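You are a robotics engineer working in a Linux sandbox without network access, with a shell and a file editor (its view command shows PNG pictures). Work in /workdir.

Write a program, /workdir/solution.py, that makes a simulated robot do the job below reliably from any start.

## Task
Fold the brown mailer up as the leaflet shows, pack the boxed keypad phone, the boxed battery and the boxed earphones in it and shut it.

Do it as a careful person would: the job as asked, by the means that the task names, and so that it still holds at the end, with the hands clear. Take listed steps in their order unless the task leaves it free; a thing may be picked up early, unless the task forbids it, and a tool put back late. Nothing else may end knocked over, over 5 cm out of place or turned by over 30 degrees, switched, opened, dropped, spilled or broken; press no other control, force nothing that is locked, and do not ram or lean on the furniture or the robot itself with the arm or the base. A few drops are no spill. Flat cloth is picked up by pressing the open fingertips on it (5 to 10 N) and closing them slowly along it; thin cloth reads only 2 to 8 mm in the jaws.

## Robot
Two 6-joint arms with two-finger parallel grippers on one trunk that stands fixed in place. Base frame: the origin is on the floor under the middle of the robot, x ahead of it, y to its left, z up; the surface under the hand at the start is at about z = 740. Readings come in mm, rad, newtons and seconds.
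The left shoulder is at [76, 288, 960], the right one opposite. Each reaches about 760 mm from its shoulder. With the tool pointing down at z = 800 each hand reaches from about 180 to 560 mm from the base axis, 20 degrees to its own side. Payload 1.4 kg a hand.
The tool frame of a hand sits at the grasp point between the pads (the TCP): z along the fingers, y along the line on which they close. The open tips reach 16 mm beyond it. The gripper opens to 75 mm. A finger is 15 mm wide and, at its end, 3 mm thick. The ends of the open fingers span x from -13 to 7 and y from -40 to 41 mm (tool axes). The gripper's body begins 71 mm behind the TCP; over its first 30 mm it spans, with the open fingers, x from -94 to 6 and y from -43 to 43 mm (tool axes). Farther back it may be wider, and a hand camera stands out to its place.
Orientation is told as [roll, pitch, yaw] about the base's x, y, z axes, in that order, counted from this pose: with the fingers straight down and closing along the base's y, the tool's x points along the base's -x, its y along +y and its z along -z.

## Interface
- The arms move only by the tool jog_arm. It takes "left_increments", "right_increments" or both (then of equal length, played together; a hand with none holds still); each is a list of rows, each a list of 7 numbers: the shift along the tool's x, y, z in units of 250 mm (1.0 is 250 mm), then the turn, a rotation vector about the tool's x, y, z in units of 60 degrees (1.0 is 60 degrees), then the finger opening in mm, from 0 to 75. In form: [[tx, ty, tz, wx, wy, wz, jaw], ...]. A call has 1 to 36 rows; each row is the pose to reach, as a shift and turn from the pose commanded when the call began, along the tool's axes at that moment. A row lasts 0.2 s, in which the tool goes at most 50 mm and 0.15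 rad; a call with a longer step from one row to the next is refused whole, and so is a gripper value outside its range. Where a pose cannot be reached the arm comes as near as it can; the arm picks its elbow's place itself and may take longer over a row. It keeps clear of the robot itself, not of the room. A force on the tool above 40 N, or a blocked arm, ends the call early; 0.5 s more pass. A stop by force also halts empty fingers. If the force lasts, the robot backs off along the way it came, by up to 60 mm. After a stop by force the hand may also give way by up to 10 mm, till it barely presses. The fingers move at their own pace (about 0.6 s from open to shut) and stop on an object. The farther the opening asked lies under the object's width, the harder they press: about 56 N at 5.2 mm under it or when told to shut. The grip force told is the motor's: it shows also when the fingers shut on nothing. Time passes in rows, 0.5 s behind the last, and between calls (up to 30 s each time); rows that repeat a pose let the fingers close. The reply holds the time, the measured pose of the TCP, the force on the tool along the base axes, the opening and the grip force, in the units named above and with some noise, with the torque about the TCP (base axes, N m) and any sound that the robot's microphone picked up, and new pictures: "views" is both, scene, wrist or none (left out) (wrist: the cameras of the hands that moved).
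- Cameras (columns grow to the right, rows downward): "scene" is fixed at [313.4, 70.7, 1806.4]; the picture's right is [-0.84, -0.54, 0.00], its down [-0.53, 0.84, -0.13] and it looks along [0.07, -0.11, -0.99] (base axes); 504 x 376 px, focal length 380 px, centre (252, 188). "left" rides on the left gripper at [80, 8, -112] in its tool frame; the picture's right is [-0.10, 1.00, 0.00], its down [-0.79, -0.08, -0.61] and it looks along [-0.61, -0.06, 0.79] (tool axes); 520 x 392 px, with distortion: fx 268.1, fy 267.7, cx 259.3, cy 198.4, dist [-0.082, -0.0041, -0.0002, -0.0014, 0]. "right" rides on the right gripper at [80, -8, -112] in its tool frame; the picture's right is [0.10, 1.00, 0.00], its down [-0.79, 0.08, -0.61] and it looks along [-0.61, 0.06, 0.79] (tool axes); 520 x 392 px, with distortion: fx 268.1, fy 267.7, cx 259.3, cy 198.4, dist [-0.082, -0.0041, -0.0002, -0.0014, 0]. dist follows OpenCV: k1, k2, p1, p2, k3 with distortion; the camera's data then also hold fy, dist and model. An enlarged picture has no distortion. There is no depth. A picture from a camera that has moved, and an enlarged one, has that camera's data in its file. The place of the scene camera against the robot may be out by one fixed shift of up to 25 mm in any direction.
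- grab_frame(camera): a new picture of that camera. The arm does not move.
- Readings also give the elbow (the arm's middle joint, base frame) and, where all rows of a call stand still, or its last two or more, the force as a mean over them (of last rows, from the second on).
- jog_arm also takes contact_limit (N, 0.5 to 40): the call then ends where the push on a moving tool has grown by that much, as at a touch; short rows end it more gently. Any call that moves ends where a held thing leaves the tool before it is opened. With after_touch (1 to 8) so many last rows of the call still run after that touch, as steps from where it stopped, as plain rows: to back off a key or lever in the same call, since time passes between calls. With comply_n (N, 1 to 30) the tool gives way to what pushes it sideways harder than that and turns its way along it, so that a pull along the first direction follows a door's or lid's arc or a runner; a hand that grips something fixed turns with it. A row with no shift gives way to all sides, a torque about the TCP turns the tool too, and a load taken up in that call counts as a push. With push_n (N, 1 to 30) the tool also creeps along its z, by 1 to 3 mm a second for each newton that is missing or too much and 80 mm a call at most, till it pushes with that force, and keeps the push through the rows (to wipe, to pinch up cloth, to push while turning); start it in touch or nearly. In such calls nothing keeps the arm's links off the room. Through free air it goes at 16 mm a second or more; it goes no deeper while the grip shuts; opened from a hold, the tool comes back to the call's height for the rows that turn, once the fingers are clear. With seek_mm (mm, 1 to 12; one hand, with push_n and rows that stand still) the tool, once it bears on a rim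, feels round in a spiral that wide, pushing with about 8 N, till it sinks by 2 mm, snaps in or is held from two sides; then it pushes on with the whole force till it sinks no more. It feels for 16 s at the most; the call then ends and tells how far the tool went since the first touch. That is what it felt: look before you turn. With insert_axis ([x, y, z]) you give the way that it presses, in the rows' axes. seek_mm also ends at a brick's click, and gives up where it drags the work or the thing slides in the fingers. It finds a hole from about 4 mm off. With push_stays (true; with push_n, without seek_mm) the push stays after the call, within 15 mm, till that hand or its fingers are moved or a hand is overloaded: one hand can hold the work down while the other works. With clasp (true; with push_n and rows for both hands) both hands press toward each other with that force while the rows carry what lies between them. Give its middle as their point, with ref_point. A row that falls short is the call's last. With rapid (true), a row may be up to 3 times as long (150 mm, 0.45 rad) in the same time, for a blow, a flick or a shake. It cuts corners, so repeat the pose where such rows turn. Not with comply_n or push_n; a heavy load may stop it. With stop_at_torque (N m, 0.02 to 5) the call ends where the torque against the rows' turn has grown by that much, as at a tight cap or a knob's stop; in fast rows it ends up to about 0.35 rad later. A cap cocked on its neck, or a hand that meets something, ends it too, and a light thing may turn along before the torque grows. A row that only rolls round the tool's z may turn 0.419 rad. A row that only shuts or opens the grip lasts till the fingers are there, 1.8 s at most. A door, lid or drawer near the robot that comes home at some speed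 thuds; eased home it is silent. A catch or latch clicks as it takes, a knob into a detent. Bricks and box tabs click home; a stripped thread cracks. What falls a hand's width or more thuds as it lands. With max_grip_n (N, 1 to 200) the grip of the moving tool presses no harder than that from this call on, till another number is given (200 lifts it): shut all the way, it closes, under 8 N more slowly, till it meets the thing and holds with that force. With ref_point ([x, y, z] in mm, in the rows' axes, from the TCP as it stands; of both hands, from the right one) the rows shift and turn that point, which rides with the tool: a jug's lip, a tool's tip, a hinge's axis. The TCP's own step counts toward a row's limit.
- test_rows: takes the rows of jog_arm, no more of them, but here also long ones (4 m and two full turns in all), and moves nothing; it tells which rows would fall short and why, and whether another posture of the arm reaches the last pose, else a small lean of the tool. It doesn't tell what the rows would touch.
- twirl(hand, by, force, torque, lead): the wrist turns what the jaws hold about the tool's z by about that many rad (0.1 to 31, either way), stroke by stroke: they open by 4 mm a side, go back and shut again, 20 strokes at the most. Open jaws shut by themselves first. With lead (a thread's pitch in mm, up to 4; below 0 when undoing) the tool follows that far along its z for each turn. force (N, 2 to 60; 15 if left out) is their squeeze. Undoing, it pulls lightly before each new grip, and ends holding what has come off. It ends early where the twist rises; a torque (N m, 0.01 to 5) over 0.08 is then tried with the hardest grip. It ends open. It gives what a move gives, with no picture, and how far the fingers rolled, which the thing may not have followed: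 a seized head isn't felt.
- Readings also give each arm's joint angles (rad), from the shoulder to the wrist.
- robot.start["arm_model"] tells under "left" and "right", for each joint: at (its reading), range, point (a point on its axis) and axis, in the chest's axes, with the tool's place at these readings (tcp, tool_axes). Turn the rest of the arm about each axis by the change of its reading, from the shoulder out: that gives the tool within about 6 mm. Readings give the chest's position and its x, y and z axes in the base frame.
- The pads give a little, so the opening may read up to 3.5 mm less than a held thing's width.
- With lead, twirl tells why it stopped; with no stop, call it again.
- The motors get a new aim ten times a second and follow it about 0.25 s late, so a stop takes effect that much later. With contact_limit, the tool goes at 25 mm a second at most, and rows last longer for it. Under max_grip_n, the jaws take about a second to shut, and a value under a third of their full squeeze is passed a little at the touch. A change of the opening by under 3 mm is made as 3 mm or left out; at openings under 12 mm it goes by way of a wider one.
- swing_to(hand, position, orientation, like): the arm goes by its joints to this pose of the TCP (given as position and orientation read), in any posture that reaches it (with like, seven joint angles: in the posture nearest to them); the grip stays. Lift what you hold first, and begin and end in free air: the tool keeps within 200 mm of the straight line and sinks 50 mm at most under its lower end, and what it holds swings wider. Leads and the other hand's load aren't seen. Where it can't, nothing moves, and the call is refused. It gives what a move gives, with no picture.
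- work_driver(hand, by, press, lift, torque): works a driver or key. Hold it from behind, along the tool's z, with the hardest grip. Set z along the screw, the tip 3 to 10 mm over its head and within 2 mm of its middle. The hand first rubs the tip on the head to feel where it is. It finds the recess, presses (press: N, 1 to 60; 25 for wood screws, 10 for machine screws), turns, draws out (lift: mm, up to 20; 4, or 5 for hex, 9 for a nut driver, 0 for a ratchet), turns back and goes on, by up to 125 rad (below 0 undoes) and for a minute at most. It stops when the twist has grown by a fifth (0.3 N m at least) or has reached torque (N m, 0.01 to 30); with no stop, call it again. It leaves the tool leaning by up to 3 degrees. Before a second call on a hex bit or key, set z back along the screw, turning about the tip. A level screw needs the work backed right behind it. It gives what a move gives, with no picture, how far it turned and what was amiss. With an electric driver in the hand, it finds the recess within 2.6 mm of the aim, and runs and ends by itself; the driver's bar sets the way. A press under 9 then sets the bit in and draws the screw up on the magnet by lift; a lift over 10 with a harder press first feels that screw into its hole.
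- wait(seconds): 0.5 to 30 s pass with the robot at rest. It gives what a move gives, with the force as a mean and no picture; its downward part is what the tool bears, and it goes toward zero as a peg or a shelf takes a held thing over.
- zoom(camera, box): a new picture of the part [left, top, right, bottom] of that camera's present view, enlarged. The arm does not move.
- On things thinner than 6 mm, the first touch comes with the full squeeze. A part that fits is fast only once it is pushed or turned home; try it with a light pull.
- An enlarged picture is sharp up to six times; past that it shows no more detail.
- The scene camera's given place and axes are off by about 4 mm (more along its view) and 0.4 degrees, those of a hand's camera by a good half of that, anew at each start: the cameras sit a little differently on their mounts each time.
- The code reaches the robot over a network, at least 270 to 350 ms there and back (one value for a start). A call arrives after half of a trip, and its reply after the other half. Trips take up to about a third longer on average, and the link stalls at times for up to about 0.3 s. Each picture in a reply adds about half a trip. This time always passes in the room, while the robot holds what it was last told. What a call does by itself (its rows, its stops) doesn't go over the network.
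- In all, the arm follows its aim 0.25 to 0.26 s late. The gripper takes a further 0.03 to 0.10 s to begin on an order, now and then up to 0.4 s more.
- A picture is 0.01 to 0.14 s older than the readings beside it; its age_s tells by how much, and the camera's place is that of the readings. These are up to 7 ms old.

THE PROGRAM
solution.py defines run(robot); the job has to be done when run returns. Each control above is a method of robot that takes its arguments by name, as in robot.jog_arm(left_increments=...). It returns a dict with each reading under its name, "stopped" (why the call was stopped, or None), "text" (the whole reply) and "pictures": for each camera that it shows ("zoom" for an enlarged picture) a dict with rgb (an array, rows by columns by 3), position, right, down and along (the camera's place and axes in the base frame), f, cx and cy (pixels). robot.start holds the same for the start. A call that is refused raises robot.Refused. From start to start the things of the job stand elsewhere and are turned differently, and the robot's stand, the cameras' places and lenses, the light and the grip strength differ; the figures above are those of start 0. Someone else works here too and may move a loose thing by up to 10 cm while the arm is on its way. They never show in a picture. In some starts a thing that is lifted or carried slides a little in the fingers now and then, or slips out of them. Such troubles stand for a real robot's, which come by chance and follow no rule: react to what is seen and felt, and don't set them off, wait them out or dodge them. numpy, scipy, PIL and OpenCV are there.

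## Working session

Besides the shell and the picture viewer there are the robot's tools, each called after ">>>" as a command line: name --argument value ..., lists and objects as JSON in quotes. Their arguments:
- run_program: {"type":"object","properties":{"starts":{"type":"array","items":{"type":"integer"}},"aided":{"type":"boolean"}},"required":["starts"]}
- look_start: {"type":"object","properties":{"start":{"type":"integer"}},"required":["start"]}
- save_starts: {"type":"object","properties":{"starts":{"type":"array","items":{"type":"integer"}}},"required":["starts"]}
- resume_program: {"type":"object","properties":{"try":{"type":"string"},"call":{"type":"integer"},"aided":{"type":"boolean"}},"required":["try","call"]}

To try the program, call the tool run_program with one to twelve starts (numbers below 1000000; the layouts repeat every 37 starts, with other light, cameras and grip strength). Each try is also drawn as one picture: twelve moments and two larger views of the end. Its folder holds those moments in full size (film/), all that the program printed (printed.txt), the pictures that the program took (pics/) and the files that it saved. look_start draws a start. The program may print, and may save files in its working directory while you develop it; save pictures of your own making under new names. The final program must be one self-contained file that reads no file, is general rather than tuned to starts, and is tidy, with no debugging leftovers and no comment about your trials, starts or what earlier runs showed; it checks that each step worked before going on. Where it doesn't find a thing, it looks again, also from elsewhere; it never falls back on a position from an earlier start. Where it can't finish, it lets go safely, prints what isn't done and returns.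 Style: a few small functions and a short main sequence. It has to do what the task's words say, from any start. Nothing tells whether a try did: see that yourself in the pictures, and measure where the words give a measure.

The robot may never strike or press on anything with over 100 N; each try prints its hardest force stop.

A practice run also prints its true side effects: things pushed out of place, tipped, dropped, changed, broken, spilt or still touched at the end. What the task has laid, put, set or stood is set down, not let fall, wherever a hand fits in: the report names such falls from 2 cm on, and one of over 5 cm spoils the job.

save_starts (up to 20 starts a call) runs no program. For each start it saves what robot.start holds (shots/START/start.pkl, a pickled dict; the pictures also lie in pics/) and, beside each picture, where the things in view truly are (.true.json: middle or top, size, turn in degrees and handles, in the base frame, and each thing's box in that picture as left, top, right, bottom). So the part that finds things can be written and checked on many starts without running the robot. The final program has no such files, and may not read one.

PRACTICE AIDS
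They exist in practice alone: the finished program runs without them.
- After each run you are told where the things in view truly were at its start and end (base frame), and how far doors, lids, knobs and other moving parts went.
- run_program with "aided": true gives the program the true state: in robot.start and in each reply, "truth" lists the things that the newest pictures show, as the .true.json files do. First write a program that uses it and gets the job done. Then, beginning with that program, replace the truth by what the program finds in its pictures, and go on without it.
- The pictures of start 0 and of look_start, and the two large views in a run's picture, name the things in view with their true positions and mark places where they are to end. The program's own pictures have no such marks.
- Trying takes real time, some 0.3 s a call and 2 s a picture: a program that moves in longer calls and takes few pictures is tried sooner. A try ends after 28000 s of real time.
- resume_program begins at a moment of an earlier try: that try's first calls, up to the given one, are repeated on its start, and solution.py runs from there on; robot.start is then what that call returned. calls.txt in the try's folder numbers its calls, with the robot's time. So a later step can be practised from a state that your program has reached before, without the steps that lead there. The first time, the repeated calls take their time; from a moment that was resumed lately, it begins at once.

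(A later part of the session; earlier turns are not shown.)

```bash
cd /workdir; cat src/e_job.py src/i_lid.py src/j_main.py
```

```text
# ---------------------------------------------------------------- the work place

class Job:
    """The robot's arms and sight, and the mailer."""

    def __init__(self, robot):
        self.robot, self.arms = robot, Arms(robot)
        self.scene = View(robot.start["pictures"]["scene"])
        self.box = Mailer(*find_blank(self.scene))
        self.sight = Sight(self.arms, self.box)
        self.goods = goods()
        self.find_table(self.scene)

    def find_table(self, view):
        """Find the table, and on it the places for the flat blank, for pushing up the back and the front wall, and for the rest."""
        self.sight.adopt(self.sight.gather(), view)
        table = self.table = Table(view)
        x = next((x for x in range(400, 320, -5) if table.from_leaflet(table.site(x, 2).room(OUTLINE)).min() > 0), 320)
        self.flat, self.middle, self.far = table.site(x, 2), table.site(max(x, 368), 2), table.site(462, 0, 315)
        self.near, self.roomy = table.site(422, 0, 0), table.site(422, 0, 425)

    def move(self, ways, step=40, steady=False, **options):
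        for side in ways:
            self.arms[side].extra = self.arms[side].extra * steady
        if not self.arms.move(ways, step, **options):
            raise Failed("an arm met something unforeseen")

    def follow(self, ways, firm, step=9, most=12, slack=4):
        """Move in short steps; the `firm` hands make up for their lag, with up to `most` N, and stop where they cannot.
        True if they have arrived."""
        arms = self.arms
        last = {side: replace(arms[side].aim, force=arms[side].aim.force - arms[side].extra) for side in ways}
        for n in range(max(map(len, ways.values()))):
            goal = {side: way[min(n, len(way) - 1)] for side, way in ways.items()}
            parts = max(gap((last[side].place(aim.tip), last[side].R), (aim.point, aim.R), step, 0.25) for side, aim in goal.items())
            for share in np.arange(1, parts + 1) / parts:
                aims = {side: last[side].toward(aim, share) for side, aim in goal.items()}
                for _ in range(4):
                    self.move({side: [replace(aim, force=aim.force + arms[side].extra)] for side, aim in aims.items()}, step / 2, steady=True)
                    lag = {side: aims[side].point - arms[side].tip() for side in firm}
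                    for side in firm:
                        force = arms[side].aim.force + 0.8 * arms[side].force_for(lag[side])
                        arms[side].extra = force * min(1, most / np.linalg.norm(force)) - aims[side].force
                    if max(map(np.linalg.norm, lag.values())) < slack:
                        break
                behind = max(map(np.linalg.norm, lag.values()))
                if behind > 32:
                    raise Failed("a finger is caught")
                if behind > 4 * slack:
                    return False
            last = goal
        return behind < 1.5 * slack

    def views(self, ways):
        """Move the hands and take their cameras' pictures once they are at rest."""
        self.move({side: way + way[-1:] * 2 for side, way in ways.items()}, views="wrist")
        return [View(self.arms.reply["pictures"][NAME[side]], self.arms[side]) for side in ways]

    def measure(self, ways, folds, least=40):
        """Find the mailer, and the angles of these creases within their ranges, from the ends of the ways.
        At `least` so many points of its edges have to be seen."""
        views, believed = self.views(ways), self.sight.gather()
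        if self.sight.search(views, folds) < least:
            self.sight.adopt(believed)
            raise Failed("the mailer is not where it was")

    def overview(self, middle, radius):
        """An enlarged view by the scene camera of the room around a point."""
        self.sight.adopt(self.sight.gather(), self.scene)
        rows, columns = self.scene.project(middle + radius * np.r_[np.eye(3)[:2], -np.eye(3)[:2]])
        height, width = self.scene.brown.shape
        half = np.hypot(rows[0] - rows[2], columns[0] - columns[2]) / 2 * np.array([width / height, 1])
        centre = np.array([columns.mean(), rows.mean()])
        box = np.clip([centre - half, centre + half], 0, [width, height]).ravel()
        view = View(self.robot.zoom(camera="scene", box=[int(edge) for edge in box])["pictures"]["zoom"])
        self.sight.adopt(self.sight.gather(), view)
        return view


def parked(side, height=160):
    return Aim(np.array([270, 330.0 * side, TABLE + height]), yaw(0) * [-1, 1, -1], 0)


LOOKOUTS = [((-60, 170, 120), (0, -15), 0), ((70, 140, 80), (10, -55), 10), ((30, 110, 80), (0, -68), 0),
            ((-50, 130, 150), (20, -10), 20), ((20, 130, 90), (40, -10), -90), ((40, 120, 90), (30, 0), 0)]


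def calibrate(job):
    """Learn the arms' errors by viewing the flat blank in many postures.
    The first view can mislead the filter, so each is tried as the first."""
    def learn(first):
        box.place[0], box.place[1], box.heading = found
        job.sight = Sight(job.arms, box)
        job.sight.fit(overall)
        return np.array([[job.sight.fit(view) for view in pair] for pair in views[first:] + views[:first]])
    box, around = job.box, job.table.site(400, 2)
    job.move({side: [parked(side, 200)] for side in NAME})
    overall = job.overview(box.place, 340)
    found = find_blank(overall)
    views = [job.views({side: [around.aim(side, *lookout)] for side in NAME}) for lookout in LOOKOUTS]
    views.append(job.views({side: [parked(side, 200)] for side in NAME}))
    seen = learn(max(range(len(views)), key=lambda first: learn(first).sum())); note('seen %s' % seen.T.tolist())
    if np.median(seen, 0).min() > 70 and job.sight.fit(job.overview(box.place, 340), 4) > 0.6 * job.sight.fit(overall, 4):
        return True
    job.sight = Sight(job.arms, box)
    job.sight.adopt(job.sight.gather())
    raise Failed("the mailer is not where it was")


PIVOT = np.array([50.0, 0, 0])                               # middle of the least circle around the blank
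SPOTS = np.array([(x, y, 0) for x in range(-105, 290, 20) for y in range(-210, 211, 20)
                  if (PATTERN[y + 286:y + 315, x + 286:x + 315] >= 0).mean() > 0.93])


def between(start, goal, share):
    """The blank on its way from one place to another."""
    heading = start.heading + share * ((goal.heading - start.heading + 180) % 360 - 180)
    a, b = start.room(PIVOT), goal.room(PIVOT)
    return Mailer(*(a + share * (b - a) - yaw(heading) @ PIVOT)[:2], heading)


def pins(job, stages, farthest):
    """Two spots far apart on the blank that the left and the right hand can follow through the stages."""
    paths = np.array([box.room(SPOTS) for box in stages])
    ease = {}
    for side in NAME:
        reach = np.linalg.norm(paths[..., :2] - [60, 300 * side], axis=2)
        ease[side] = np.min([reach - 240, farthest - reach, paths[..., 0] - 255, job.table.inside(paths) - 15], axis=(0, 1))
    apart = np.linalg.norm(SPOTS[:, None] - SPOTS, axis=2)
    aside = (paths[:, :, None, 1] - paths[:, None, :, 1]).min(0) - 180
    ease = np.minimum(np.minimum(ease[LEFT][:, None], ease[RIGHT]), aside)
    score = np.where(ease > 0, np.minimum(apart, 330) + np.minimum(ease, 30), 0)
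    left, right = np.unravel_index(score.argmax(), score.shape)
    return {LEFT: SPOTS[left], RIGHT: SPOTS[right]} if score.max() > 190 else None


def drag(job, stages, spots, twist=-60, press=8.5):
    """Two fingertips press on spots of the flat card and take it through the stages."""
    box, ways = job.box, {}
    for side, spot in spots.items():
        path = np.array([stage.room(np.array(spot)) for stage in stages]) + 4 * UP
        pulls = [(press * 0.42 + 0.2) * unit(step) for step in np.gradient(path, axis=0) + 1e-6]
        tool = Mailer(0, 0, 0).aim(side, (0, 0, 0), (10, -15), twist).R
        down = [(path[0] + 50 * UP, 0 * UP), (path[0] + 10 * UP, 0 * UP), (path[0], -UP), (path[0], -press * UP)]
        along = [(point, pull - press * UP) for point, pull in zip(path, pulls)]
        up = [(path[-1], -press * UP), (path[-1], -press * UP), (path[-1] + 5 * UP, 0 * UP), (path[-1] + 50 * UP, 0 * UP)]
        ways[side] = [Aim(point, tool, 0, TIP, force) for point, force in down + along + up]
    job.move({side: way[:2] for side, way in ways.items()})
    job.move({side: way[2:] for side, way in ways.items()}, 14)
    box.place, box.heading = stages[-1].place, stages[-1].heading


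def stroke(job, goal):
    """Drag the blank as far toward the goal as the hands can follow it in one go, if possible without stretching."""
    for farthest, share in product((500, 560, 610), (1, 0.7, 0.5, 0.35, 0.25, 0.15)):
        stages = [between(job.box, goal, part) for part in np.linspace(0, share, 9)]
        spots = pins(job, stages, farthest) if abs(stages[-1].heading - job.box.heading) < 70 else None
        if spots:
            return drag(job, stages, spots)
    raise Failed("the mailer lies out of reach")


def find_again(job):
    """Find the mailer anew, with the hands out of the way."""
    box = job.box
    job.move({side: [parked(side)] for side in NAME})
    view = job.overview(box.place, 380)
    if max(box.angle.values()) < 8:
        box.place[0], box.place[1], box.heading = find_blank(view)
        job.sight.unsettle(POSE, [5, 5, 2])
        seen = job.sight.fit(view)
    else:
        seen = job.sight.search([view], {LID: (-10, 92)} if box.angle[LID] > 25 else {}, (40, 40, 20, 12, 6, 3))
    note('found %d %s %.1f' % (seen, fmt(box.place[:2], 1), box.heading))
    if seen < 60:
        raise Failed("the mailer is not to be found")


def astray(box, goal, slack=1.0):
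    return np.linalg.norm(goal.place - box.place) > 15 * slack or abs((goal.heading - box.heading + 180) % 360 - 180) > 5 * slack


def nudge(job, goal):
    """Slide the mailer, which lies nearly right, by its side flaps or as near to them as the table reaches."""
    def spot(side):
        spots = [np.array([-25, y * side, 0]) for y in range(190, 29, -20)]
        return max(spots, key=lambda spot: min(job.table.inside(job.box.room(spot)), job.table.inside(goal.room(spot)), 15))
    over = 1 + min(0.2, 8 / np.linalg.norm(goal.place - job.box.place))
    drag(job, [between(job.box, goal, share) for share in np.linspace(0, over, 5)], {side: spot(side) for side in NAME}, -80)


def place_blank(job, goal):
    for _ in range(10):
        find_again(job)
        if not astray(job.box, goal, 2):
            return
        stroke(job, goal)
    raise Failed("the mailer does not slide to the work place")


# ---------------------------------------------------------------- the lid

OVER_GOODS = 48
TUCK_STROKE = [(-25, 15, -42, -30), (10, 10, -42, -28), (45, 10, -40, -30), (66, 15, -35, -35),
               (90, 20, -30, -40), (142, 30, -28, -60)]
WING_STROKE = [(0, 5, -56, 30), (60, 10, -53, 30), (100, 28, -52, 30), (135, 42, -50, 35), (182, 52, -44, 40)]


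def fetch(job):
    """Draw the packed box back to the near work place."""
    hold_front(job, LEFT, OVER_GOODS)
    let_go(job, LEFT)


def fold_tuck(job):
    """One hand pinches the lid and presses the box down by it; the other bends the tuck flap over.
    The fresh crease is stiff and gives suddenly, so a short stroke breaks it first."""
    def grip(jaw, out=0, down=0):
        aim = job.box.aim(RIGHT, (190 + out, 70 + out, 1.5), (0, -45), 90, jaw, on="lid", roll=90 - job.box.angle[BACK] - job.box.angle[LID])
        return replace(aim, force=-down * UP)
    survey(job, {LID: (-25, 40), TUCK: (0, 100)}, above)
    if astray(job.box, job.near):
        return fetch(job)
    turning = job.box.aim(RIGHT, (20, 200, 200), (10, -40), 45, 50)
    job.move({RIGHT: [turning, grip(50, 65)]})
    job.move({RIGHT: [grip(50)] * 2 + [grip(0)] * 5 + [grip(0, 0, 9)]}, 20); note('grip', RIGHT)
    if job.arms[RIGHT].width < 0.8:
        raise Failed("the fingers have missed the lid")
    rest = job.box.angle[TUCK]
    job.box.angle[TUCK] = min(rest, 50)
    if rest < 40:
        bend(job, LEFT, TUCK, (278, 5), TUCK_STROKE[:4], 3.5); note('broken', RIGHT)
    reached = bend(job, LEFT, TUCK, (278, 5), TUCK_STROKE, 3.5); note('bent', RIGHT)
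    job.move({RIGHT: [grip(0)] * 2 + [grip(40)] * 4 + [grip(40, 65), turning]}, 25)
    survey(job, {LID: (-25, 40), TUCK: (0, 100)}, above)
    return job.box.angle[TUCK] > 62 and (reached or rest > 62)


def fold_wing(job, side):
    wing = "wing", side
    survey(job, {LID: (-10, 40), wing: (0, 100)}, above)
    if job.box.angle[wing] > 75:
        return True
    hold_front(job, -side, OVER_GOODS)
    bend(job, side, wing, (168, 125), WING_STROKE, 1.5, 15)
    let_go(job, -side)


def tuck_in(job):
    """Take the corner of lid and tuck flap between the fingertips, so that the flap passes inside the front wall,
    lower it, and press the lid home with the rear fingertip. The other hand stands behind the box as a stop."""
    def cage(lid, tuck, push=0, along=0, slack=0):
        box = job.box.folded({LID: lid, TUCK: tuck})
        x, lean, roll = read([(0, 274, -52, 2), (40, 274, -38, -3), (61, 273, -30, -21), (74, 268, -28, -28)], lid)
        depth = box.local(LEFT, box.aim(LEFT, (x, 0, 0), on="tuck").point, "lid")[2]
        jaw = min(depth / sincos(lid + roll)[1] + slack, 75)
        return box.aim(LEFT, (x, -15, 0), (0, lean), -90, jaw, (along, 0, push), (4, -jaw / 2, 16), "tuck", roll)

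    def press(lid, down):
        return job.box.folded({LID: lid}).aim(LEFT, (192, -15, 0), (0, -25), -90, 70, (0, 0, down), (4, 35, 16), "lid", -8)

    def stop(x, y, z, down=0):
        return job.box.aim(RIGHT, (x, y, z), (-3, -53), 0, 0, (0, 0, -down), EDGE)
    lid, tuck = job.box.angle[LID], np.clip(job.box.angle[TUCK], 55, 85)
    behind = [job.box.aim(RIGHT, (45, 180, 120), (18, -50)), stop(80, 110, 40), stop(75, 25, 22)]
    job.move({RIGHT: behind})
    job.follow({RIGHT: [stop(64, 20, 12)]}, [RIGHT], step=15, most=2, slack=2.5); note('stop', RIGHT)
    job.move({RIGHT: [stop(64, 20, 2, 1), stop(64, 20, 2, 11)]}, 6, steady=True); note('stop', RIGHT)
    if lid < 64:
        job.move({LEFT: shifted(job, LEFT, cage(lid, tuck, slack=14), (0, 100, 50), (0, 0, 25), (0, 0, 6))}, 25); note('over', LEFT)
        if not job.follow({LEFT: [cage(lid, 95, 2, 0, 6), cage(lid, 108, 3, 0.5)]}, [LEFT], step=12, most=7):
            raise Failed("the fingers do not get round the tuck flap")
        for angle in (10, 25, 40, 52, 62, 74):
            if angle > lid:
                job.follow({LEFT: [cage(angle, 113, 2.8, 2.5)]}, [LEFT], step=12, most=7); note('%d' % angle, LEFT, RIGHT)
    else:
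        job.move({LEFT: shifted(job, LEFT, press(lid, 0), (0, 100, 60), (0, 0, 25))}, 25)
    job.move({LEFT: [press(76, 5)]}, 10); note('open', LEFT)
    job.move({LEFT: [press(84, 6), press(92, 8), press(92, 8)]}, 8); note('pressed', LEFT)
    job.move({LEFT: rise(job, LEFT, 70) + [replace(above(job, LEFT), jaw=70)], RIGHT: [stop(66, 20, 6)] + behind[::-1]}); note('up', LEFT)
    job.box.angle.update({LID: 90, TUCK: 90})


def shut(job):
    survey(job, {LID: (-10, 92), TUCK: (55, 95)}, above)
    if job.box.angle[LID] < 25 and astray(job.box, job.near):
        return fetch(job)
    if job.box.angle[LID] < 80:
        tuck_in(job)
    job.measure({side: [aside(job, side)] for side in NAME}, {LID: (10, 92), TUCK: (40, 110)}, 200)
    return job.box.angle[LID] > 80


# ---------------------------------------------------------------- the job

def lay_out(job):
    """Move the goods aside and slide the blank in front of the robot."""
    job.move({side: [parked(side)] for side in NAME})
    job.find_table(View(job.robot.grab_frame(camera="scene")["pictures"]["scene"]))
    clear_goods(job, [between(job.box, job.flat, share) for share in np.linspace(0, 1, 13)])
    place_blank(job, job.flat)
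    return True


def withdraw(job):
    """Wherever the hands are, open them, draw them out along their fingers and park them."""
    for side in NAME:
        arm = job.arms[side]
        opened = replace(arm.here(), jaw=min(arm.width + 25, 75) if arm.width > 0.8 else 0)
        y, limit = opened.point[1] * side, job.near.place[1] * side + 215
        out = replace(opened, point=opened.point + 130 * unit([0, -opened.R[1, 2], 0.2 - opened.R[2, 2]]))
        out.point[1] = side * min(out.point[1] * side, max(y, limit))
        wide = replace(out, point=np.array([min(out.point[0], 400), limit * side, TABLE + 170]))
        job.arms.move({side: [arm.here()] * 2 + [opened] * 4}, max_grip_n=200)
        for aim in (out, wide, parked(side)):
            job.arms.move({side: [aim]}, 25)


def achieve(job, step, *details):
    """Take a step, again and again, till it finds its work done. After trouble, back off and find the mailer anew."""
    troubled = False
    for _ in range(8):
        try:
            if troubled:
                withdraw(job)
                find_again(job)
                troubled = False
            if step(job, *details):
                return True
        except Exception as trouble:
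            print("Trouble:", trouble); note('TROUBLE %s' % why(trouble), LEFT, RIGHT)
            troubled = True
    return False


STEPS = [
    ("finding the mailer", calibrate),
    ("laying it out", lay_out),
    ("raising the back wall", raise_wall, BACK),
    ("raising the front wall", raise_wall, FRONT),
    ("folding the left ears", fold_ears, LEFT),
    ("folding the right ears", fold_ears, RIGHT),
    ("folding the left wall", fold_side, LEFT),
    ("folding the right wall", fold_side, RIGHT),
    ("packing the phone", pack, 0),
    ("packing the battery", pack, 1),
    ("packing the earphones", pack, 2),
    ("folding the tuck flap", fold_tuck),
    ("folding the left wing", fold_wing, LEFT),
    ("folding the right wing", fold_wing, RIGHT),
    ("shutting the lid", shut)]


def run(robot):
    job = Job(robot)
    for number, (_, *step) in enumerate(STEPS):
        if not achieve(job, *step):
            withdraw(job)
            print("Not done:", ", ".join(name for name, *_ in STEPS[number:]))
            return
    print("The mailer is packed and shut.")
```

```bash
cd /workdir; cat src/a_kin.py src/b_arm.py src/c_box.py
```

```text
"""Fold a flat mailer into a box, pack three boxed goods in it and shut it."""
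import re
from dataclasses import dataclass, replace
from itertools import chain, product

import cv2
import numpy as np
from scipy.ndimage import map_coordinates
from scipy.spatial.transform import Rotation

TABLE = 740.0
LEFT, RIGHT = 1, -1
NAME = {LEFT: "left", RIGHT: "right"}
UP = np.array([0.0, 0.0, 1.0])


class Failed(Exception):
    """A step did not work and cannot be put right."""


def unit(v):
    return np.asarray(v, float) / np.linalg.norm(v)


def rot(vector):
    return Rotation.from_rotvec(vector).as_matrix()


def rotvec(matrix):
    return Rotation.from_matrix(matrix).as_rotvec()


def yaw(degrees):
    return rot(UP * np.radians(degrees))


def sincos(degrees):
    return np.sin(np.radians(degrees)), np.cos(np.radians(degrees))


def axes(aim, lens):
    """Tool axes: fingers along `aim`, the hand's camera on the side of `lens`."""
    z = unit(aim)
    y = unit(np.cross(z, lens))
    return np.c_[np.cross(y, z), y, z]


# ---------------------------------------------------------------- arm kinematics

LOW = np.array([-2.583, -1.536, 0.035, -1.536, 0.035, -2.059])
HIGH = np.array([3.019, 2.059, 3.054, 1.536, 3.107, 2.059])
STIFFNESS = np.array([80, 80, 80, 10, 10, 10]) * 1e3        # N mm per rad


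def forward(side, q):
    """Tool place, tool axes, and a point on and the direction of each joint's axis."""
    points = np.array([[60, 300, 919], [80, 300, 960], [80, 300, 1224], [20, 300, 1469],
                       [20, 300, 1543], [20, 300, 1543], [64, 133.7, 1543]]) * [1, side, 1]
    hinges = np.array([[0, 0, -side], [0, 1, 0], [0, 1, 0], [0, 1, 0], [-side, 0, 0], [0, 1, 0.0]])
    R, p = np.eye(3), np.zeros(3)
    for i, turn in enumerate(rot(hinges * q[:, None])):
        place = R @ points[i] + p
        hinges[i] = R @ hinges[i]
        R = R @ turn
        p, points[i] = place - R @ points[i], place
    return R @ points[6] + p, R @ [[1, 0, 0], [0, 0, -side], [0, side, 0]], points[:6], hinges


def inverse(side, p, R):
    """Joint angles for a tool pose, and how far (rad) they stay from the arm's limits."""
    wrist = p - R @ [44, 0, 166.3] - [60, 300 * side, 960]
    bearing = np.arctan2(wrist[1], wrist[0])
    x, _, z = (rot(-bearing * UP) @ R).T
    pitch = (np.arctan2(z[0], z[2]) + 0.5) % (2 * np.pi) - 0.5
    q5 = np.arccos(np.clip(-side * z[1], -1, 1))
    x = rot([side * q5, 0, 0]) @ rot([0, -pitch, 0]) @ x
    out = np.hypot(*wrist[:2]) - 20 - 74 * np.sin(pitch)
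    rise = wrist[2] - 74 * np.cos(pitch)
    stretch = (out ** 2 + rise ** 2 - 264 ** 2 - 252.24 ** 2) / (2 * 264 * 252.24)
    bend = np.arccos(np.clip(stretch, -1, 1))
    q2 = np.arctan2(out, rise) - np.arctan2(252.24 * np.sin(bend), 264 + 252.24 * np.cos(bend))
    q3 = bend + np.arctan2(60, 245)
    q = np.array([-side * bearing, q2, q3, pitch - q2 - q3, q5, np.arctan2(-x[2], x[0])])
    return q, min(*(q - LOW), *(HIGH - q), 2 * (0.97 - stretch))


# ---------------------------------------------------------------- moving the arms

TIP = (1.0, 0.0, 16.0)                                       # between the fingertips, tool axes
CORNERS = np.array([(80, 0, -121), (-80, 32, -72), (-80, -32, -72), (-44, 0, -166)])     # camera, body and wrist of a hand


@dataclass
class Aim:
    """The tool's point `tip` is at `point` and presses there with `force` and `torque`."""
    point: np.ndarray
    R: np.ndarray
    jaw: float
    tip: tuple = TIP
    force: np.ndarray = (0.0, 0.0, 0.0)
    torque: np.ndarray = (0.0, 0.0, 0.0)

    def place(self, tip):
        return self.point + self.R @ np.subtract(tip, self.tip)

    def toward(self, other, share):
        start = self.place(other.tip)
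        return replace(other, point=start + share * (other.point - start),
                       R=rot(share * rotvec(other.R @ self.R.T)) @ self.R,
                       force=self.force + share * np.subtract(other.force, self.force),
                       torque=self.torque + share * np.subtract(other.torque, self.torque))


def from_trunk(points):
    """How far points of the room stay from the robot's stand."""
    x, y, z = points.T
    return np.linalg.norm(np.maximum([x - 163, abs(y) - 440, z - 875], 0), axis=0)


def within_reach(side, aim):
    """The aim, its fingers tipped away from the shoulder as far as the arm needs to reach it."""
    axis = unit(np.cross(aim.R[:, 2], aim.point - [60, 300 * side, 960]))
    for tilt in np.radians(range(0, 25, 2)):
        tipped = replace(aim, R=rot(tilt * axis) @ aim.R)
        if inverse(side, tipped.place((0, 0, 0)), tipped.R)[1] > 0.07:
            return tipped
    return aim


class Arm:
    """One arm. `error` holds its joints' offsets (6), a shift (3) and its camera's seat (6)."""

    def __init__(self, side, reply):
        self.side, self.name, self.error = side, NAME[side], np.zeros(15)
        self.aim, self.extra = None, np.zeros(3)
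        self.read(reply, True)

    def read(self, reply, halted=False):
        R = Rotation.from_euler("xyz", reply[self.name + "_orientation"]).as_matrix() * [-1, 1, -1]
        pose = np.array(reply[self.name + "_position"], float), R
        self.q = inverse(self.side, *pose)[0]
        self.width, self.squeeze = reply[self.name + "_grip_width"], reply[self.name + "_grip_force"]
        if halted:
            self.command, self.aim = pose, self.here()

    def pose(self):
        p, R, _, _ = forward(self.side, self.q + self.error[:6])
        return p + self.error[6:9], R

    def here(self):
        p, R = self.pose()
        return Aim(p + R @ TIP, R, self.aim.jaw if self.aim else 75)

    def tip(self):
        p, R = self.pose()
        return p + R @ self.aim.tip

    def force(self):
        """What the tip presses with, from how far the soft joints lag their command."""
        p, R, points, hinges = forward(self.side, self.q + self.error[:6])
        weight = 1 / np.array([350, 600, 600, 80, 60, 60])
        levers = np.cross(hinges, p + R @ self.aim.tip - points)
        torque = STIFFNESS * (inverse(self.side, *self.command)[0] - self.q)
        return np.linalg.lstsq(levers * weight[:, None], torque * weight, rcond=None)[0]

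    def force_for(self, shift):
        """The force that would shift the tip by this much."""
        p, R, points, hinges = forward(self.side, self.q + self.error[:6])
        levers = np.cross(hinges, p + R @ self.aim.tip - points)
        return np.linalg.solve(levers.T / STIFFNESS @ levers, shift)

    def joints_for(self, aim):
        """The joint command under which the soft arm settles at the aim, tipped as far as it must be to clear the stand."""
        aim = within_reach(self.side, replace(aim, point=aim.point - self.error[6:9]))
        for _ in range(16):
            q, _ = inverse(self.side, aim.place((0, 0, 0)), aim.R)
            p, R, points, hinges = forward(self.side, q)
            load = np.cross(hinges, p + R @ aim.tip - points) @ aim.force + hinges @ aim.torque
            q = np.clip(q - self.error[:6] + load / STIFFNESS, LOW + 0.01, HIGH - 0.01)
            p, R, _, _ = forward(self.side, q)
            if from_trunk(p + CORNERS @ R.T).min() > 34:
                break
            aim = replace(aim, R=rot(np.radians([0, 1, 0])) @ aim.R)
        return q


def gap(a, b, shift, turn):
    """How many steps of the given sizes lie between two poses."""
    return int(np.ceil(max(np.linalg.norm(a[0] - b[0]) / shift, np.linalg.norm(rotvec(a[1] @ b[1].T)) / turn, 1)))


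class Arms:
    def __init__(self, robot):
        self.robot, self.reply, self.clicks = robot, robot.start, 0
        self.arm = {side: Arm(side, robot.start) for side in NAME}

    def __getitem__(self, side):
        return self.arm[side]

    def rows(self, ways, step):
        """Tool pose, jaw width and number of the aim ahead, row by row; the hands reach their n-th aims together."""
        rows = {side: [(*self[side].command, 0, 0)] for side in ways}
        for n in range(max(map(len, ways.values()))):
            legs = {side: (self[side].aim, way[min(n, len(way) - 1)]) for side, way in ways.items()}
            parts = max(max(gap((a.place(b.tip), a.R), (b.point, b.R), step, 0.125),
                            int(np.ceil(np.linalg.norm(np.subtract(a.force, b.force)) / 2.5))) for a, b in legs.values())
            for share in np.arange(1, parts + 1) / parts:
                ends = {side: forward(side, self[side].joints_for(a.toward(b, share)))[:2] for side, (a, b) in legs.items()}
                count = max(gap(rows[side][-1], ends[side], 48, 0.145) for side in ways)
                for side, (p, R) in ends.items():
                    p0, R0, _, _ = rows[side][-1]
                    rows[side] += [(p0 + (p - p0) * k, rot(rotvec(R @ R0.T) * k) @ R0, legs[side][1].jaw, n)
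                                   for k in np.arange(1, count + 1) / count]
            for side in ways:
                self[side].aim = legs[side][1]
        return {side: path[1:] for side, path in rows.items()}

    def move(self, ways, step=40, views="none", carrying=False, **options):
        """Move the hands through lists of aims, `step` mm a row. False if the move was stopped.
        Card that yields between the fingers is no reason to stop, unless something is being carried."""
        rows = self.rows(ways, step)
        lead = next(iter(rows.values()))
        for first in range(0, len(lead), 36):
            increments = {}
            for side, path in rows.items():
                p0, R0 = self[side].command
                increments[NAME[side] + "_increments"] = [np.r_[R0.T @ (p - p0) / 250, rotvec(R0.T @ R) / np.radians(60), jaw].tolist()
                                                          for p, R, jaw, _ in path[first:first + 36]]
            self.reply = self.robot.jog_arm(views=views if first + 36 >= len(lead) else "none", **increments, **options)
            for side, path in rows.items():
                self[side].command = path[:first + 36][-1][:2]
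            stopped, short = self.reply["stopped"], "out of reach" in self.reply["text"]
            self.clicks += str(self.reply.get("heard")).count("click")
            aims = {side: [self[side].aim] for side in NAME}
            for side in NAME:
                self[side].read(self.reply, stopped or short and side in ways)
            yielded = re.search(r"row (\d+).*left the tool", stopped or "")
            if yielded and not carrying:
                n = lead[min(first + int(yielded[1]), len(lead)) - 1][3]
                holding = {side: way for side, way in aims.items() if side not in ways}
                return ((not holding or self.move(holding, step)) and
                        self.move({side: way[min(n, len(way) - 1):] for side, way in ways.items()}, step, views, **options))
            if stopped or short:
                return False
        return True


# ---------------------------------------------------------------- the mailer
# Its frame: origin under the middle of the floor, x toward the lid, y to the left.
# A panel is (name, side); its points are given as they lie in the flat blank, for the left side.

CARD = 3.0
CREASES = {                                 # name: (parent, a point of the crease, way to the free edge)
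    "front": ("floor", (-59, 0), (-1, 0)), "back": ("floor", (59, 0), (1, 0)),
    "lid": ("back", (122.1, 0), (1, 0)), "tuck": ("lid", (236.6, 0), (1, 0)),
    "front ear": ("front", (0, 95), (0, 1)), "back ear": ("back", (0, 95), (0, 1)),
    "outer": ("floor", (0, 98.2), (0, 1)), "rim": ("outer", (0, 161.3), (0, 1)),
    "inner": ("rim", (0, 168.1), (0, 1)), "wing": ("lid", (0, 87), (0, 1))}
MIDDLE = {                                  # left halves of the outlines
    "floor": [(-59, 98.2), (59, 98.2)],
    "front": [(-111, 0.1), (-114, 8), (-122, 11), (-122, 95), (-59, 95)],
    "back": [(59, 95), (122.1, 95)],
    "lid": [(122.1, 87.8), (236.6, 87.8)],
    "tuck": [(236.6, 82.3), (272, 82.3), (283, 79), (290, 73), (293, 64)]}
SIDED = {
    "front ear": [(-62, 95), (-119.5, 95), (-119, 122.7), (-104, 149.5), (-62, 149.5)],
    "back ear": [(62, 95), (62, 149.5), (104, 149.5), (119, 122.7), (119.5, 95)],
    "outer": [(-60.5, 98.2), (-60.5, 161.3), (60.5, 161.3), (60.5, 98.2)],
    "rim": [(-56.4, 161.3), (-56.4, 168.1), (56.4, 168.1), (56.4, 161.3)],
    "inner": [(-56.2, 168.1), (-53.5, 229), (-43, 229), (-41, 231), (-21, 231), (-19, 229),
              (19, 229), (21, 231), (41, 231), (43, 229), (53.5, 229), (56.2, 168.1)],
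    "wing": [(123, 87), (125, 95), (131, 106), (145, 122.3), (158.5, 132.3), (172.6, 140.7), (211, 140.7), (229.7, 87)]}
OUTLINES = {(name, 0): np.array(half + [(x, -y) for x, y in half[::-1]]) for name, half in MIDDLE.items()}
OUTLINES.update({(name, side): np.array(points)[::side] * [1, side] for name, points in SIDED.items() for side in NAME})


class Mailer:
    """Where the mailer stands and how far (degrees) each crease is folded."""

    def __init__(self, x, y, heading):
        self.place, self.heading = np.array([x, y, TABLE]), heading
        self.angle = {panel: 0.0 for panel in OUTLINES if panel[0] != "floor"}

    def folded(self, angles):
        """The mailer as it would be with some creases at other angles."""
        other = Mailer(*self.place[:2], self.heading)
        other.angle = {**self.angle, **angles}
        return other

    def room(self, points):
        """Where points of the mailer's frame are in the room."""
        return self.place + points @ yaw(self.heading).T

    def frame(self, name, side=0):
        """Turn and shift that take a panel from the flat blank to its place in the mailer's frame."""
        if name == "floor":
            return np.eye(3), np.zeros(3)
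        parent, (x, y), (dx, dy) = CREASES[name]
        side *= name in SIDED
        R, p = self.frame(parent, side)
        pivot = np.array([x, y * side, CARD / 2])
        turn = rot(np.radians(self.angle[name, side]) * np.array([dy * side, -dx, 0.0]))
        return R @ turn, p + R @ (pivot - turn @ pivot)

    def aim(self, side, point, lean=(0, 0), twist=0, jaw=0, force=(0, 0, 0), tip=TIP, on="floor", roll=0):
        """An aim for a hand, told as for the left one. Point and force ride on the panel `on`;
        the hand is twisted about the upright, its fingers lean toward x and y, and it rolls about y (degrees)."""
        mirror, world = np.array([1, side, 1]), yaw(self.heading)
        R, p = self.frame(on, side)
        tool = rot(np.radians([0, roll, 0])) @ rot(np.radians([lean[1] * side, -lean[0], 0])) @ yaw(twist * side) * [-1, 1, -1]
        return Aim(self.place + world @ (R @ (point * mirror) + p), world @ tool, jaw,
                   tuple(tip * mirror), world @ R @ (force * mirror))

    def local(self, side, point, on="floor"):
        """A point of the room in the terms of `aim`."""
        R, p = self.frame(on, side)
        return R.T @ (yaw(-self.heading) @ (point - self.place) - p) * [1, side, 1]
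```

```bash
cd /workdir; cat src/d_see.py; cat dev/final.py; cat dev/ed.py
```

```text
# ---------------------------------------------------------------- seeing

PANELS = list(OUTLINES)
FOLDS = PANELS[1:]
PATTERN = np.full((600, 600), -1, np.int8)                   # the flat blank, 1 px a mm: which panel is where
for number, outline in enumerate(OUTLINES.values()):
    cv2.fillPoly(PATTERN, [np.int32((outline + 300) * 16)], number, shift=4)


def border(outline, step=4):
    """Points along the sides of an outline, and the way out of it at each."""
    area = cv2.contourArea(np.float32(outline), True)
    points, ways = [], []
    for a, b in zip(outline, np.roll(outline, -1, 0)):
        along = unit(b - a)
        for s in np.arange(2.5, np.linalg.norm(b - a) - 2, step):
            points.append([*(a + s * along), CARD / 2])
            ways.append(np.sign(area) * np.array([along[1], -along[0], 0]))
    return np.array(points), np.array(ways)


BORDERS = [border(outline) for outline in OUTLINES.values()]
OUTLINE = np.concatenate([points for points, _ in BORDERS])


class View:
    """A picture. R and p are its camera's axes and place as now believed."""

    def __init__(self, picture, arm=None):
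        self.lens, self.arm = picture, arm
        self.R, self.p = np.c_[picture["right"], picture["down"], picture["along"]], np.array(picture["position"])
        self.told = self.R, self.p
        if arm:
            self.q = arm.q
            p, R, _, _ = forward(arm.side, arm.q)
            self.told = R.T @ self.R, R.T @ (self.p - p)
        self.rgb = cv2.GaussianBlur(np.float32(picture["rgb"]), (0, 0), 0.8) + 4
        red, blue = self.rgb[..., 0], self.rgb[..., 2]
        self.warmth, self.brown = np.log(red / blue), red - 0.85 * blue

    def pose(self, error):
        """The camera's axes and place, given the errors of its mount."""
        R, p = self.told
        R, p = rot(error[-3:]) @ R, p + error[-6:-3]
        if self.arm:
            place, tool, _, _ = forward(self.arm.side, self.q + error[:6])
            R, p = tool @ R, tool @ p + place + error[6:9]
        return R, p

    def project(self, points):
        """Rows and columns at which points of the room show."""
        lens = self.lens
        x, y, z = np.moveaxis((points - self.p) @ self.R, -1, 0)
        x, y = x / np.maximum(z, 1e-3), y / np.maximum(z, 1e-3)
        k1, k2, p1, p2, _ = lens.get("dist", np.zeros(5))
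        r = np.minimum(x * x + y * y, 2.5)
        gain = 1 + k1 * r + k2 * r * r
        column = (x * gain + 2 * p1 * x * y + p2 * (r + 2 * x * x)) * lens["f"] + lens["cx"] - 0.5
        row = (y * gain + 2 * p2 * x * y + p1 * (r + 2 * y * y)) * lens.get("fy", lens["f"]) + lens["cy"] - 0.5
        return row, column

    def ground(self, pixels, height):
        """Where the lines of sight through these pixels (column, row) come down to a height over the table."""
        lens = self.lens
        inner = np.array([[lens["f"], 0, lens["cx"] - 0.5], [0, lens.get("fy", lens["f"]), lens["cy"] - 0.5], [0, 0, 1]])
        flat = cv2.undistortPoints(np.float32(pixels), inner, np.float32(lens.get("dist", np.zeros(5))))[:, 0]
        rays = np.c_[flat, np.ones(len(flat))] @ self.R.T
        return np.float32(self.p[:2] + rays[:, :2] * (TABLE + height - self.p[2]) / np.minimum(rays[:, 2:], -0.05))

    def tints(self):
        """How much warmer, greener and lighter than the table top each pixel is."""
        red, green, blue = np.moveaxis(np.log(self.rgb), -1, 0)
        tints = [red - blue, green - (red + blue) / 2, (red + green + blue) / 3]
        seen = np.array([self.sample(tint, GRID[70:230:2, 100:350:2]).ravel() for tint in tints]).T
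        seen = seen[seen[:, 2] > np.nanpercentile(seen[:, 2], 90) - 0.9]
        table = np.median(seen[seen[:, 0] < np.percentile(seen[:, 0], 5) + 0.13], 0)
        return [tint - value for tint, value in zip(tints, table)]

    def sample(self, image, points):
        return map_coordinates(image, self.project(points), order=1, cval=np.nan)

    def edges(self, points, ways, reach):
        """How many `ways` (a pixel each) from each point the card ends and the table begins, else nan."""
        steps = np.arange(-reach - 4, reach + 4.1, 0.5)
        line = points[:, None] + steps[:, None] * ways[:, None]
        brown, warmth = self.sample(self.brown, line), self.sample(self.warmth, line)
        drop = brown[:, 4:-12] - brown[:, 12:-4]
        inside, beyond = warmth[:, 2:-14], np.minimum(warmth[:, 16:], warmth[:, 12:-4])
        drop[~((inside > 0.25) & (inside - beyond > 0.42) & (drop > 0.4 * brown[:, 2:-14]))] = 0
        best = np.argmax(drop * (1 - 0.3 * abs(steps[8:-8]) / reach), 1)
        near = best[:, None] + np.arange(3, 14)
        slope = np.maximum(np.take_along_axis(brown, near - 1, 1) - np.take_along_axis(brown, near + 1, 1), 0) ** 2
        found = (slope * steps[near]).sum(1) / (slope.sum(1) + 1e-9)
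        return np.where(drop.max(1) > 8, found, np.nan)


def silhouette(box, view):
    """Points of the room where the mailer should end in a view, a pixel's way outward there, and their panels."""
    world = yaw(box.heading)
    frames = [(world @ R, world @ p + box.place) for R, p in (box.frame(*panel) for panel in PANELS)]
    parts = []
    for number, ((R, p), (flat, out)) in enumerate(zip(frames, BORDERS)):
        points, out = flat @ R.T + p, out @ R.T
        facing = (view.p - points[0]) @ R[:, 2]
        points = points + np.sign(facing) * R[:, 2] * CARD / 2
        rays = points - view.p
        far = np.linalg.norm(rays, axis=1, keepdims=True)
        ways = np.cross(np.cross(out, R[:, 2]), rays)
        ways *= np.sign((ways * out).sum(1, keepdims=True)) * far / np.linalg.norm(ways, axis=1, keepdims=True) / view.lens["f"]
        keep = abs(facing) > 0.12 * far[:, 0]
        parts.append((points[keep], ways[keep], np.full(keep.sum(), number)))
    points, ways, owners = map(np.concatenate, zip(*parts))
    size = np.linalg.norm(ways, axis=1, keepdims=True)
    free = np.ones(len(points), bool)
    for number, (R, p) in enumerate(frames):
        eye = R.T @ (view.p - p)
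        for margin in (3.5, 7):
            rays = (points + ways * np.maximum(margin / size, margin) - view.p) @ R
            depth = (CARD / 2 - eye[2]) / (rays[:, 2] + 1e-9)
            x, y = np.clip(eye[:2] + depth[:, None] * rays[:, :2] + 300.5, 0, 599).astype(int).T
            free &= (PATTERN[y, x] != number) | (depth < 0) | (owners == number)
    return points[free], ways[free], owners[free]


def covered(box, view):
    """The pixels of a view that the mailer would cover."""
    mask = np.zeros(view.brown.shape, np.uint8)
    for panel, (flat, _) in zip(PANELS, BORDERS):
        R, p = box.frame(*panel)
        rows, columns = view.project(box.room(flat[::2] @ R.T + p))
        cv2.fillPoly(mask, [np.int32(np.clip(np.c_[columns, rows], -2000, 2000))], 1)
    return mask > 0


def likeness(box, view):
    """For each pixel, from -1 to 1, how much it looks like the card that shows where the mailer is believed to be."""
    card = np.median(np.r_[0.45, view.warmth[covered(box, view) & (view.warmth > 0.25)]])
    return np.interp(view.warmth - card, [-0.55, -0.3, -0.16, -0.07, 0.15, 0.25], [-1, -0.1, -0.2, 1, 1, -0.5])


GRID = np.stack(np.meshgrid(np.arange(-100, 1100, 4.0), np.arange(-900, 900, 4.0), [TABLE], indexing="ij"), -1)[:, :, 0]


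def find_blank(view):
    """Place and heading at which a flat blank stands out best from the table in a view."""
    warmth = np.float32(np.clip(np.nan_to_num(view.sample(view.warmth, GRID)), -0.3, 0.7))
    around = np.stack(np.meshgrid(*[np.arange(-80, 81) * 4.0] * 2, [0], indexing="ij"), -1)[:, :, 0]
    best = (-np.inf,)
    for heading in range(-180, 180, 3):
        x, y, _ = np.moveaxis(np.clip(around @ yaw(heading) + 300.5, 0, 599).astype(int), -1, 0)
        card = np.uint8(PATTERN[y, x] >= 0)
        inner, outer = card - cv2.erode(card, np.ones((15, 15))), cv2.dilate(card, np.ones((11, 11))) - card
        kernel = card / card.sum() + inner / inner.sum() - 2.0 * outer / outer.sum()
        score = cv2.filter2D(warmth, -1, np.float32(kernel))[60:220, 100:350]
        i, j = np.unravel_index(score.argmax(), score.shape)
        best = max(best, (score[i, j], *GRID[i + 60, j + 100, :2], heading))
    return best[1:]


CELLS = GRID[::2, ::2]


def match(image, headings, stamp, allowed=True):
    """Heading and place at which a stamp, a function of x and y, fits an image of the CELLS best."""
    around = np.stack(np.meshgrid(*[np.arange(-78, 79) * 8.0] * 2, [0], indexing="ij"), -1)[:, :, 0]
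    best = (-np.inf,)
    for heading in headings:
        kernel = np.float32(stamp(*np.moveaxis(around @ yaw(heading), -1, 0)[:2]))
        score = np.where(allowed, cv2.filter2D(np.float32(image), -1, kernel, borderType=cv2.BORDER_CONSTANT), -np.inf)
        best = max(best, (score.max(), heading, score.argmax()))
    return best[1], CELLS.reshape(-1, 3)[best[2]]


def papery(warm, green, light):
    return (warm > 0.12) & (warm < 0.55) & (light + 2 * warm > 0.45) & (light > -0.1)


class Table:
    """The table top and the foot of the leaflet on its far half: rectangles of known size, laid over a view."""
    HALF = np.array([375, 500])

    def __init__(self, view):
        def foot(x, y):
            return np.where((abs(x - 20) < 20) & (abs(y) < 210), 1, -1 * ((abs(x + 5) < 25) & (abs(y) < 240)))
        warm, green, light = (view.sample(tint, CELLS) for tint in view.tints())
        bare = (warm < 0.15) & (light > -0.7)
        self.heading, self.middle = match(bare - 0.1 * (warm >= 0.15), range(-90, 90),
                                          lambda x, y: (abs(x) < self.HALF[0]) & (abs(y) < self.HALF[1]))
        far_half = (abs((CELLS - self.middle) @ yaw(self.heading) - [130, 0, 0]) < [130, 290, 1]).all(-1)
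        self.leaflet = match(1.0 * papery(warm, green, light) - bare * (warm < 0.12),
                             self.heading + np.arange(-30, 31, 2), foot, far_half)

    def margins(self, points):
        """How far points lie from the long edges and from the ends."""
        return self.HALF - abs((points - self.middle) @ yaw(self.heading))[..., :2]

    def from_leaflet(self, points):
        heading, place = self.leaflet
        return (abs((points - place) @ yaw(heading) - [96, 0, 0])[..., :2] - [96, 210]).max(-1)

    def inside(self, points):
        """How far points lie from the nearest edge and from the leaflet; below zero beyond them."""
        return np.minimum(self.margins(points).min(-1), self.from_leaflet(points))

    def site(self, x, heading=0, room=440):
        """A place for the mailer x mm ahead of the robot, moved off the nearer end and onto the table as far as need be.
        On a table that stands askew it is also shifted and turned from the end, to leave an arm the room it needs."""
        place, (inward, along, _) = np.array([x, np.clip(0.4 * self.middle[1], -10, 20), TABLE]), yaw(self.heading).T
        lack, way = max(75 + 20 * abs(inward[1]) - self.margins(place)[0], 0), inward * [1, 2.5, 0]
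        place += lack * way / (way @ inward)
        cramped = max(room - self.margins(place)[1], 0) * along[0]
        return Mailer(*(place - 0.45 * cramped * along)[:2], heading + 0.24 * cramped)


@dataclass
class Good:
    """A boxed good, the test of its colour, and where it was last seen."""
    name: str
    size: tuple
    coloured: callable
    place: np.ndarray = None
    heading: float = 0.0

    def spot(self, view, table, height=0, slack=14):
        """Look for the good in a view, lying at a height over the table. True if a patch has its colour and size."""
        mask, found = np.uint8(self.coloured(*view.tints())), []
        joined = [cv2.morphologyEx(mask, cv2.MORPH_CLOSE, np.ones((size, size))) for size in (5, 15, 45)]
        for contour in chain(*(cv2.findContours(patches, cv2.RETR_EXTERNAL, cv2.CHAIN_APPROX_SIMPLE)[0] for patches in joined)):
            hull = cv2.convexHull(contour)
            if cv2.contourArea(hull) < 100:
                continue
            foot, top = (cv2.convexHull(view.ground(hull, height + up)) for up in (0, self.size[2]))
            area, shared = cv2.intersectConvexConvex(foot, top)
            if area > 500:
                (x, y), sides, heading = cv2.minAreaRect(shared)
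                misfit = abs(np.sort(sides)[::-1] - self.size[:2]).max() + 40 * (1 - area / np.prod(sides))
                if table.inside(np.array([x, y, 0])) > -10:
                    found.append((misfit, x, y, heading + 90 * (sides[0] < sides[1])))
        misfit, x, y, heading = min(found, default=(np.inf, 0, 0, 0))
        if misfit < slack:
            self.place, self.heading = np.array([x, y, TABLE + height]), heading
        return misfit < slack


def goods():
    return [Good("phone", (124, 54, 19), papery),
            Good("battery", (68, 44, 16), lambda warm, green, light: warm + 0.35 * np.minimum(light + 0.3, 0) > 0.92),
            Good("earphones", (72, 46, 17), lambda warm, green, light: (green < -0.17) & (warm < 0.4))]


def carries(fold, panel):
    """Whether a panel moves when a crease is folded."""
    while panel[0] != "floor" and panel != fold:
        parent = CREASES[panel[0]][0]
        panel = parent, panel[1] * (parent in SIDED)
    return panel == fold


CARRIES = np.array([[carries(fold, panel) for fold in FOLDS] for panel in PANELS])
POSE, ANGLES, JITTER = np.arange(3), 3 + np.arange(len(FOLDS)), np.arange(-6, 0)
MOUNT = {"left": ANGLES[-1] + 1 + np.arange(15), "right": ANGLES[-1] + 16 + np.arange(15), "scene": np.arange(-12, -6)}
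ARM_SPREAD = [0.03, 0.02, 0.02, 0.07, 0.04, 0.04, 8, 8, 4, 2, 2, 2, 0.006, 0.006, 0.006]


class Sight:
    """One filter for all that pictures tell: the mailer's place and creases, and the errors of arms and cameras."""

    def __init__(self, arms, box):
        self.arms, self.box = arms, box
        spread = np.r_[25, 25, 3, np.zeros(len(FOLDS)), ARM_SPREAD, ARM_SPREAD, 15, 15, 15, 0.008, 0.008, 0.008, np.zeros(6)]
        self.state, self.doubt = np.zeros(len(spread)), np.diag(spread ** 2)

    def unsettle(self, index, spread):
        """Forget what was known of these parts of the state."""
        self.doubt[index, :] = self.doubt[:, index] = 0
        self.doubt[index, index] = np.square(spread)

    def gather(self):
        box = self.box
        return np.r_[box.place[:2], box.heading, [box.angle[fold] for fold in FOLDS], self.state[ANGLES[-1] + 1:-6], np.zeros(6)]

    def adopt(self, state, view=None):
        self.state = state
        self.box.place[:2], self.box.heading = state[:2], state[2]
        self.box.angle.update(zip(FOLDS, state[ANGLES]))
        for arm in self.arms.arm.values():
            arm.error = state[MOUNT[arm.name]]
        if view:
            R, p = view.pose(state[self.mount(view)])
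            view.R, view.p = rot(state[-3:]) @ R, p + state[-6:-3]

    def mount(self, view):
        return MOUNT[view.arm.name if view.arm else "scene"]

    def slopes(self, view, points, ways, owners):
        """How many pixels each edge point moves outward as each part of the state grows."""
        box, normal = self.box, ways / (ways ** 2).sum(1, keepdims=True)
        J = np.zeros((len(points), len(self.state)))
        J[:, :2], J[:, 2] = normal[:, :2], np.cross(points - box.place, normal)[:, 2] * np.pi / 180
        for n, (name, side) in enumerate(FOLDS):
            (R, p), (_, (x, y), (dx, dy)) = box.frame(name, side), CREASES[name]
            pivot = box.place + yaw(box.heading) @ (R @ [x, y * side, CARD / 2] + p)
            axis = yaw(box.heading) @ R @ [dy * side, -dx, 0]
            J[:, ANGLES[n]] = CARRIES[owners, n] * (np.cross(points - pivot, normal) @ axis) * np.pi / 180
        J[:, JITTER] = -np.c_[normal, np.cross(points - view.p, normal)]
        error = self.state[self.mount(view)]
        R0, p0 = view.pose(error)
        for index, nudge in zip(self.mount(view), np.eye(len(error)) * 1e-4):
            R, p = view.pose(error + nudge)
            J[:, index] = J[:, JITTER] @ np.r_[p - p0, rotvec(R @ R0.T)] / 1e-4
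        return J

    def search(self, views, folds, strides=(12, 12, 6, 6, 3)):
        """Learn from views after the mailer may have shifted and these creases may stand anywhere in their ranges."""
        self.unsettle(POSE, [15, 15, 6])
        angles = ANGLES[[FOLDS.index(fold) for fold in folds]]
        self.unsettle(angles, 8)
        state, expected, doubt = self.gather(), self.gather()[angles], self.doubt.copy()
        for view in views:
            self.adopt(state, view)
        cards = [likeness(self.box, view) for view in views]

        def score(state):
            self.adopt(state)
            agreement = sum(card[covered(self.box, view)].sum() for card, view in zip(cards, views))
            return agreement - 3 * np.minimum(abs(state[angles] - expected), 20).sum()
        moves = np.eye(len(state))
        for size in strides:
            for index, (low, high) in zip(angles, folds.values()):
                state = max((state + (angle - state[index]) * moves[index] for angle in np.arange(low, high + 1, 3.0)), key=score)
            for move in moves[POSE] * [[size], [size], [min(size / 2, 8)]]:
                state = max((state + steps * move for steps in (0, -1, 1, -2, 2)), key=score)
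        self.adopt(state)
        for reach in (14, 6):
            self.doubt = doubt.copy()
            self.state[ANGLES[-1] + 1:] = state[ANGLES[-1] + 1:]
            seen = sum(self.fit(view, reach) for view in views)
        return seen

    def fit(self, view, widest=45):
        """Learn from a view. Gives how many edge points agree with the mailer as it is then believed."""
        self.unsettle(JITTER, np.repeat([0.6, 0.003], 3))
        prior = self.gather()
        self.adopt(prior, view)
        reach, doubt = None, self.doubt
        for _ in range(12):
            points, ways, owners = silhouette(self.box, view)
            J = self.slopes(view, points, ways, owners)
            if reach is None:
                reach = min(2.5 * np.sqrt(np.percentile(((J @ doubt) * J).sum(1), 80)), widest)
            reach = max(int(reach), 3)
            miss = view.edges(points, ways, reach)
            J, miss = J[np.isfinite(miss)], miss[np.isfinite(miss)]
            target, left = miss + J @ (self.state - prior), miss
            for _ in range(4):
                scale = max(reach / 5, 0.8)
                weight = 1 / (1 + (left / scale) ** 2) ** 2 / scale ** 2
                doubt = np.linalg.solve(np.eye(len(prior)) + self.doubt @ (J.T * weight) @ J, self.doubt)
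                change = doubt @ J.T @ (weight * target)
                left = target - J @ change
            self.adopt(prior + change, view)
            if reach == 3 and np.linalg.norm(left - miss) <= 0.15 * np.sqrt(len(miss)):
                break
            reach *= 0.7
        self.doubt = (doubt + doubt.T) / 2
        return int((abs(left) < 1).sum())
import glob,re,sys
s=''.join(open(f).read() for f in sorted(glob.glob('/workdir/src/*.py')))
s=re.sub(r'\n *if [^\n]*: note\([^\n]*','',s)
s=re.sub(r'; note\([^\n]*','',s)
s=re.sub(r'\n *note\([^\n]*','',s)
s=re.sub(r'    def force\(self\):.*?\n\n(?=    def)','',s,flags=re.S)
assert not re.search(r'\b(note|fmt|why|say)\(',s)
open(sys.argv[1] if len(sys.argv)>1 else '/workdir/solution.py','w').write(s)
import re
def sub(f,a,b,n=1):
    f='/workdir/src/%s.py'%f if '/' not in f else f
    s=open(f).read(); assert s.count(a)>=1,(f,a); open(f,'w').write(s.replace(a,b) if n==0 else s.replace(a,b,n))
def fn(f,name,new):
    f='/workdir/src/%s.py'%f if '/' not in f else f
    s=open(f).read(); m=re.search(r'^def %s\(.*?(?=^\S|\Z)'%name,s,re.S|re.M); assert m,name
    tail='\n\n\n' if m.end()<len(s) else '\n'
    open(f,'w').write(s[:m.start()]+(new.strip('\n')+tail if new else '')+s[m.end():])
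A,B,C,D,J,F,G,H,I,M='a_kin b_arm c_box d_see e_job f_fold g_sides h_goods i_lid j_main'.split()
```

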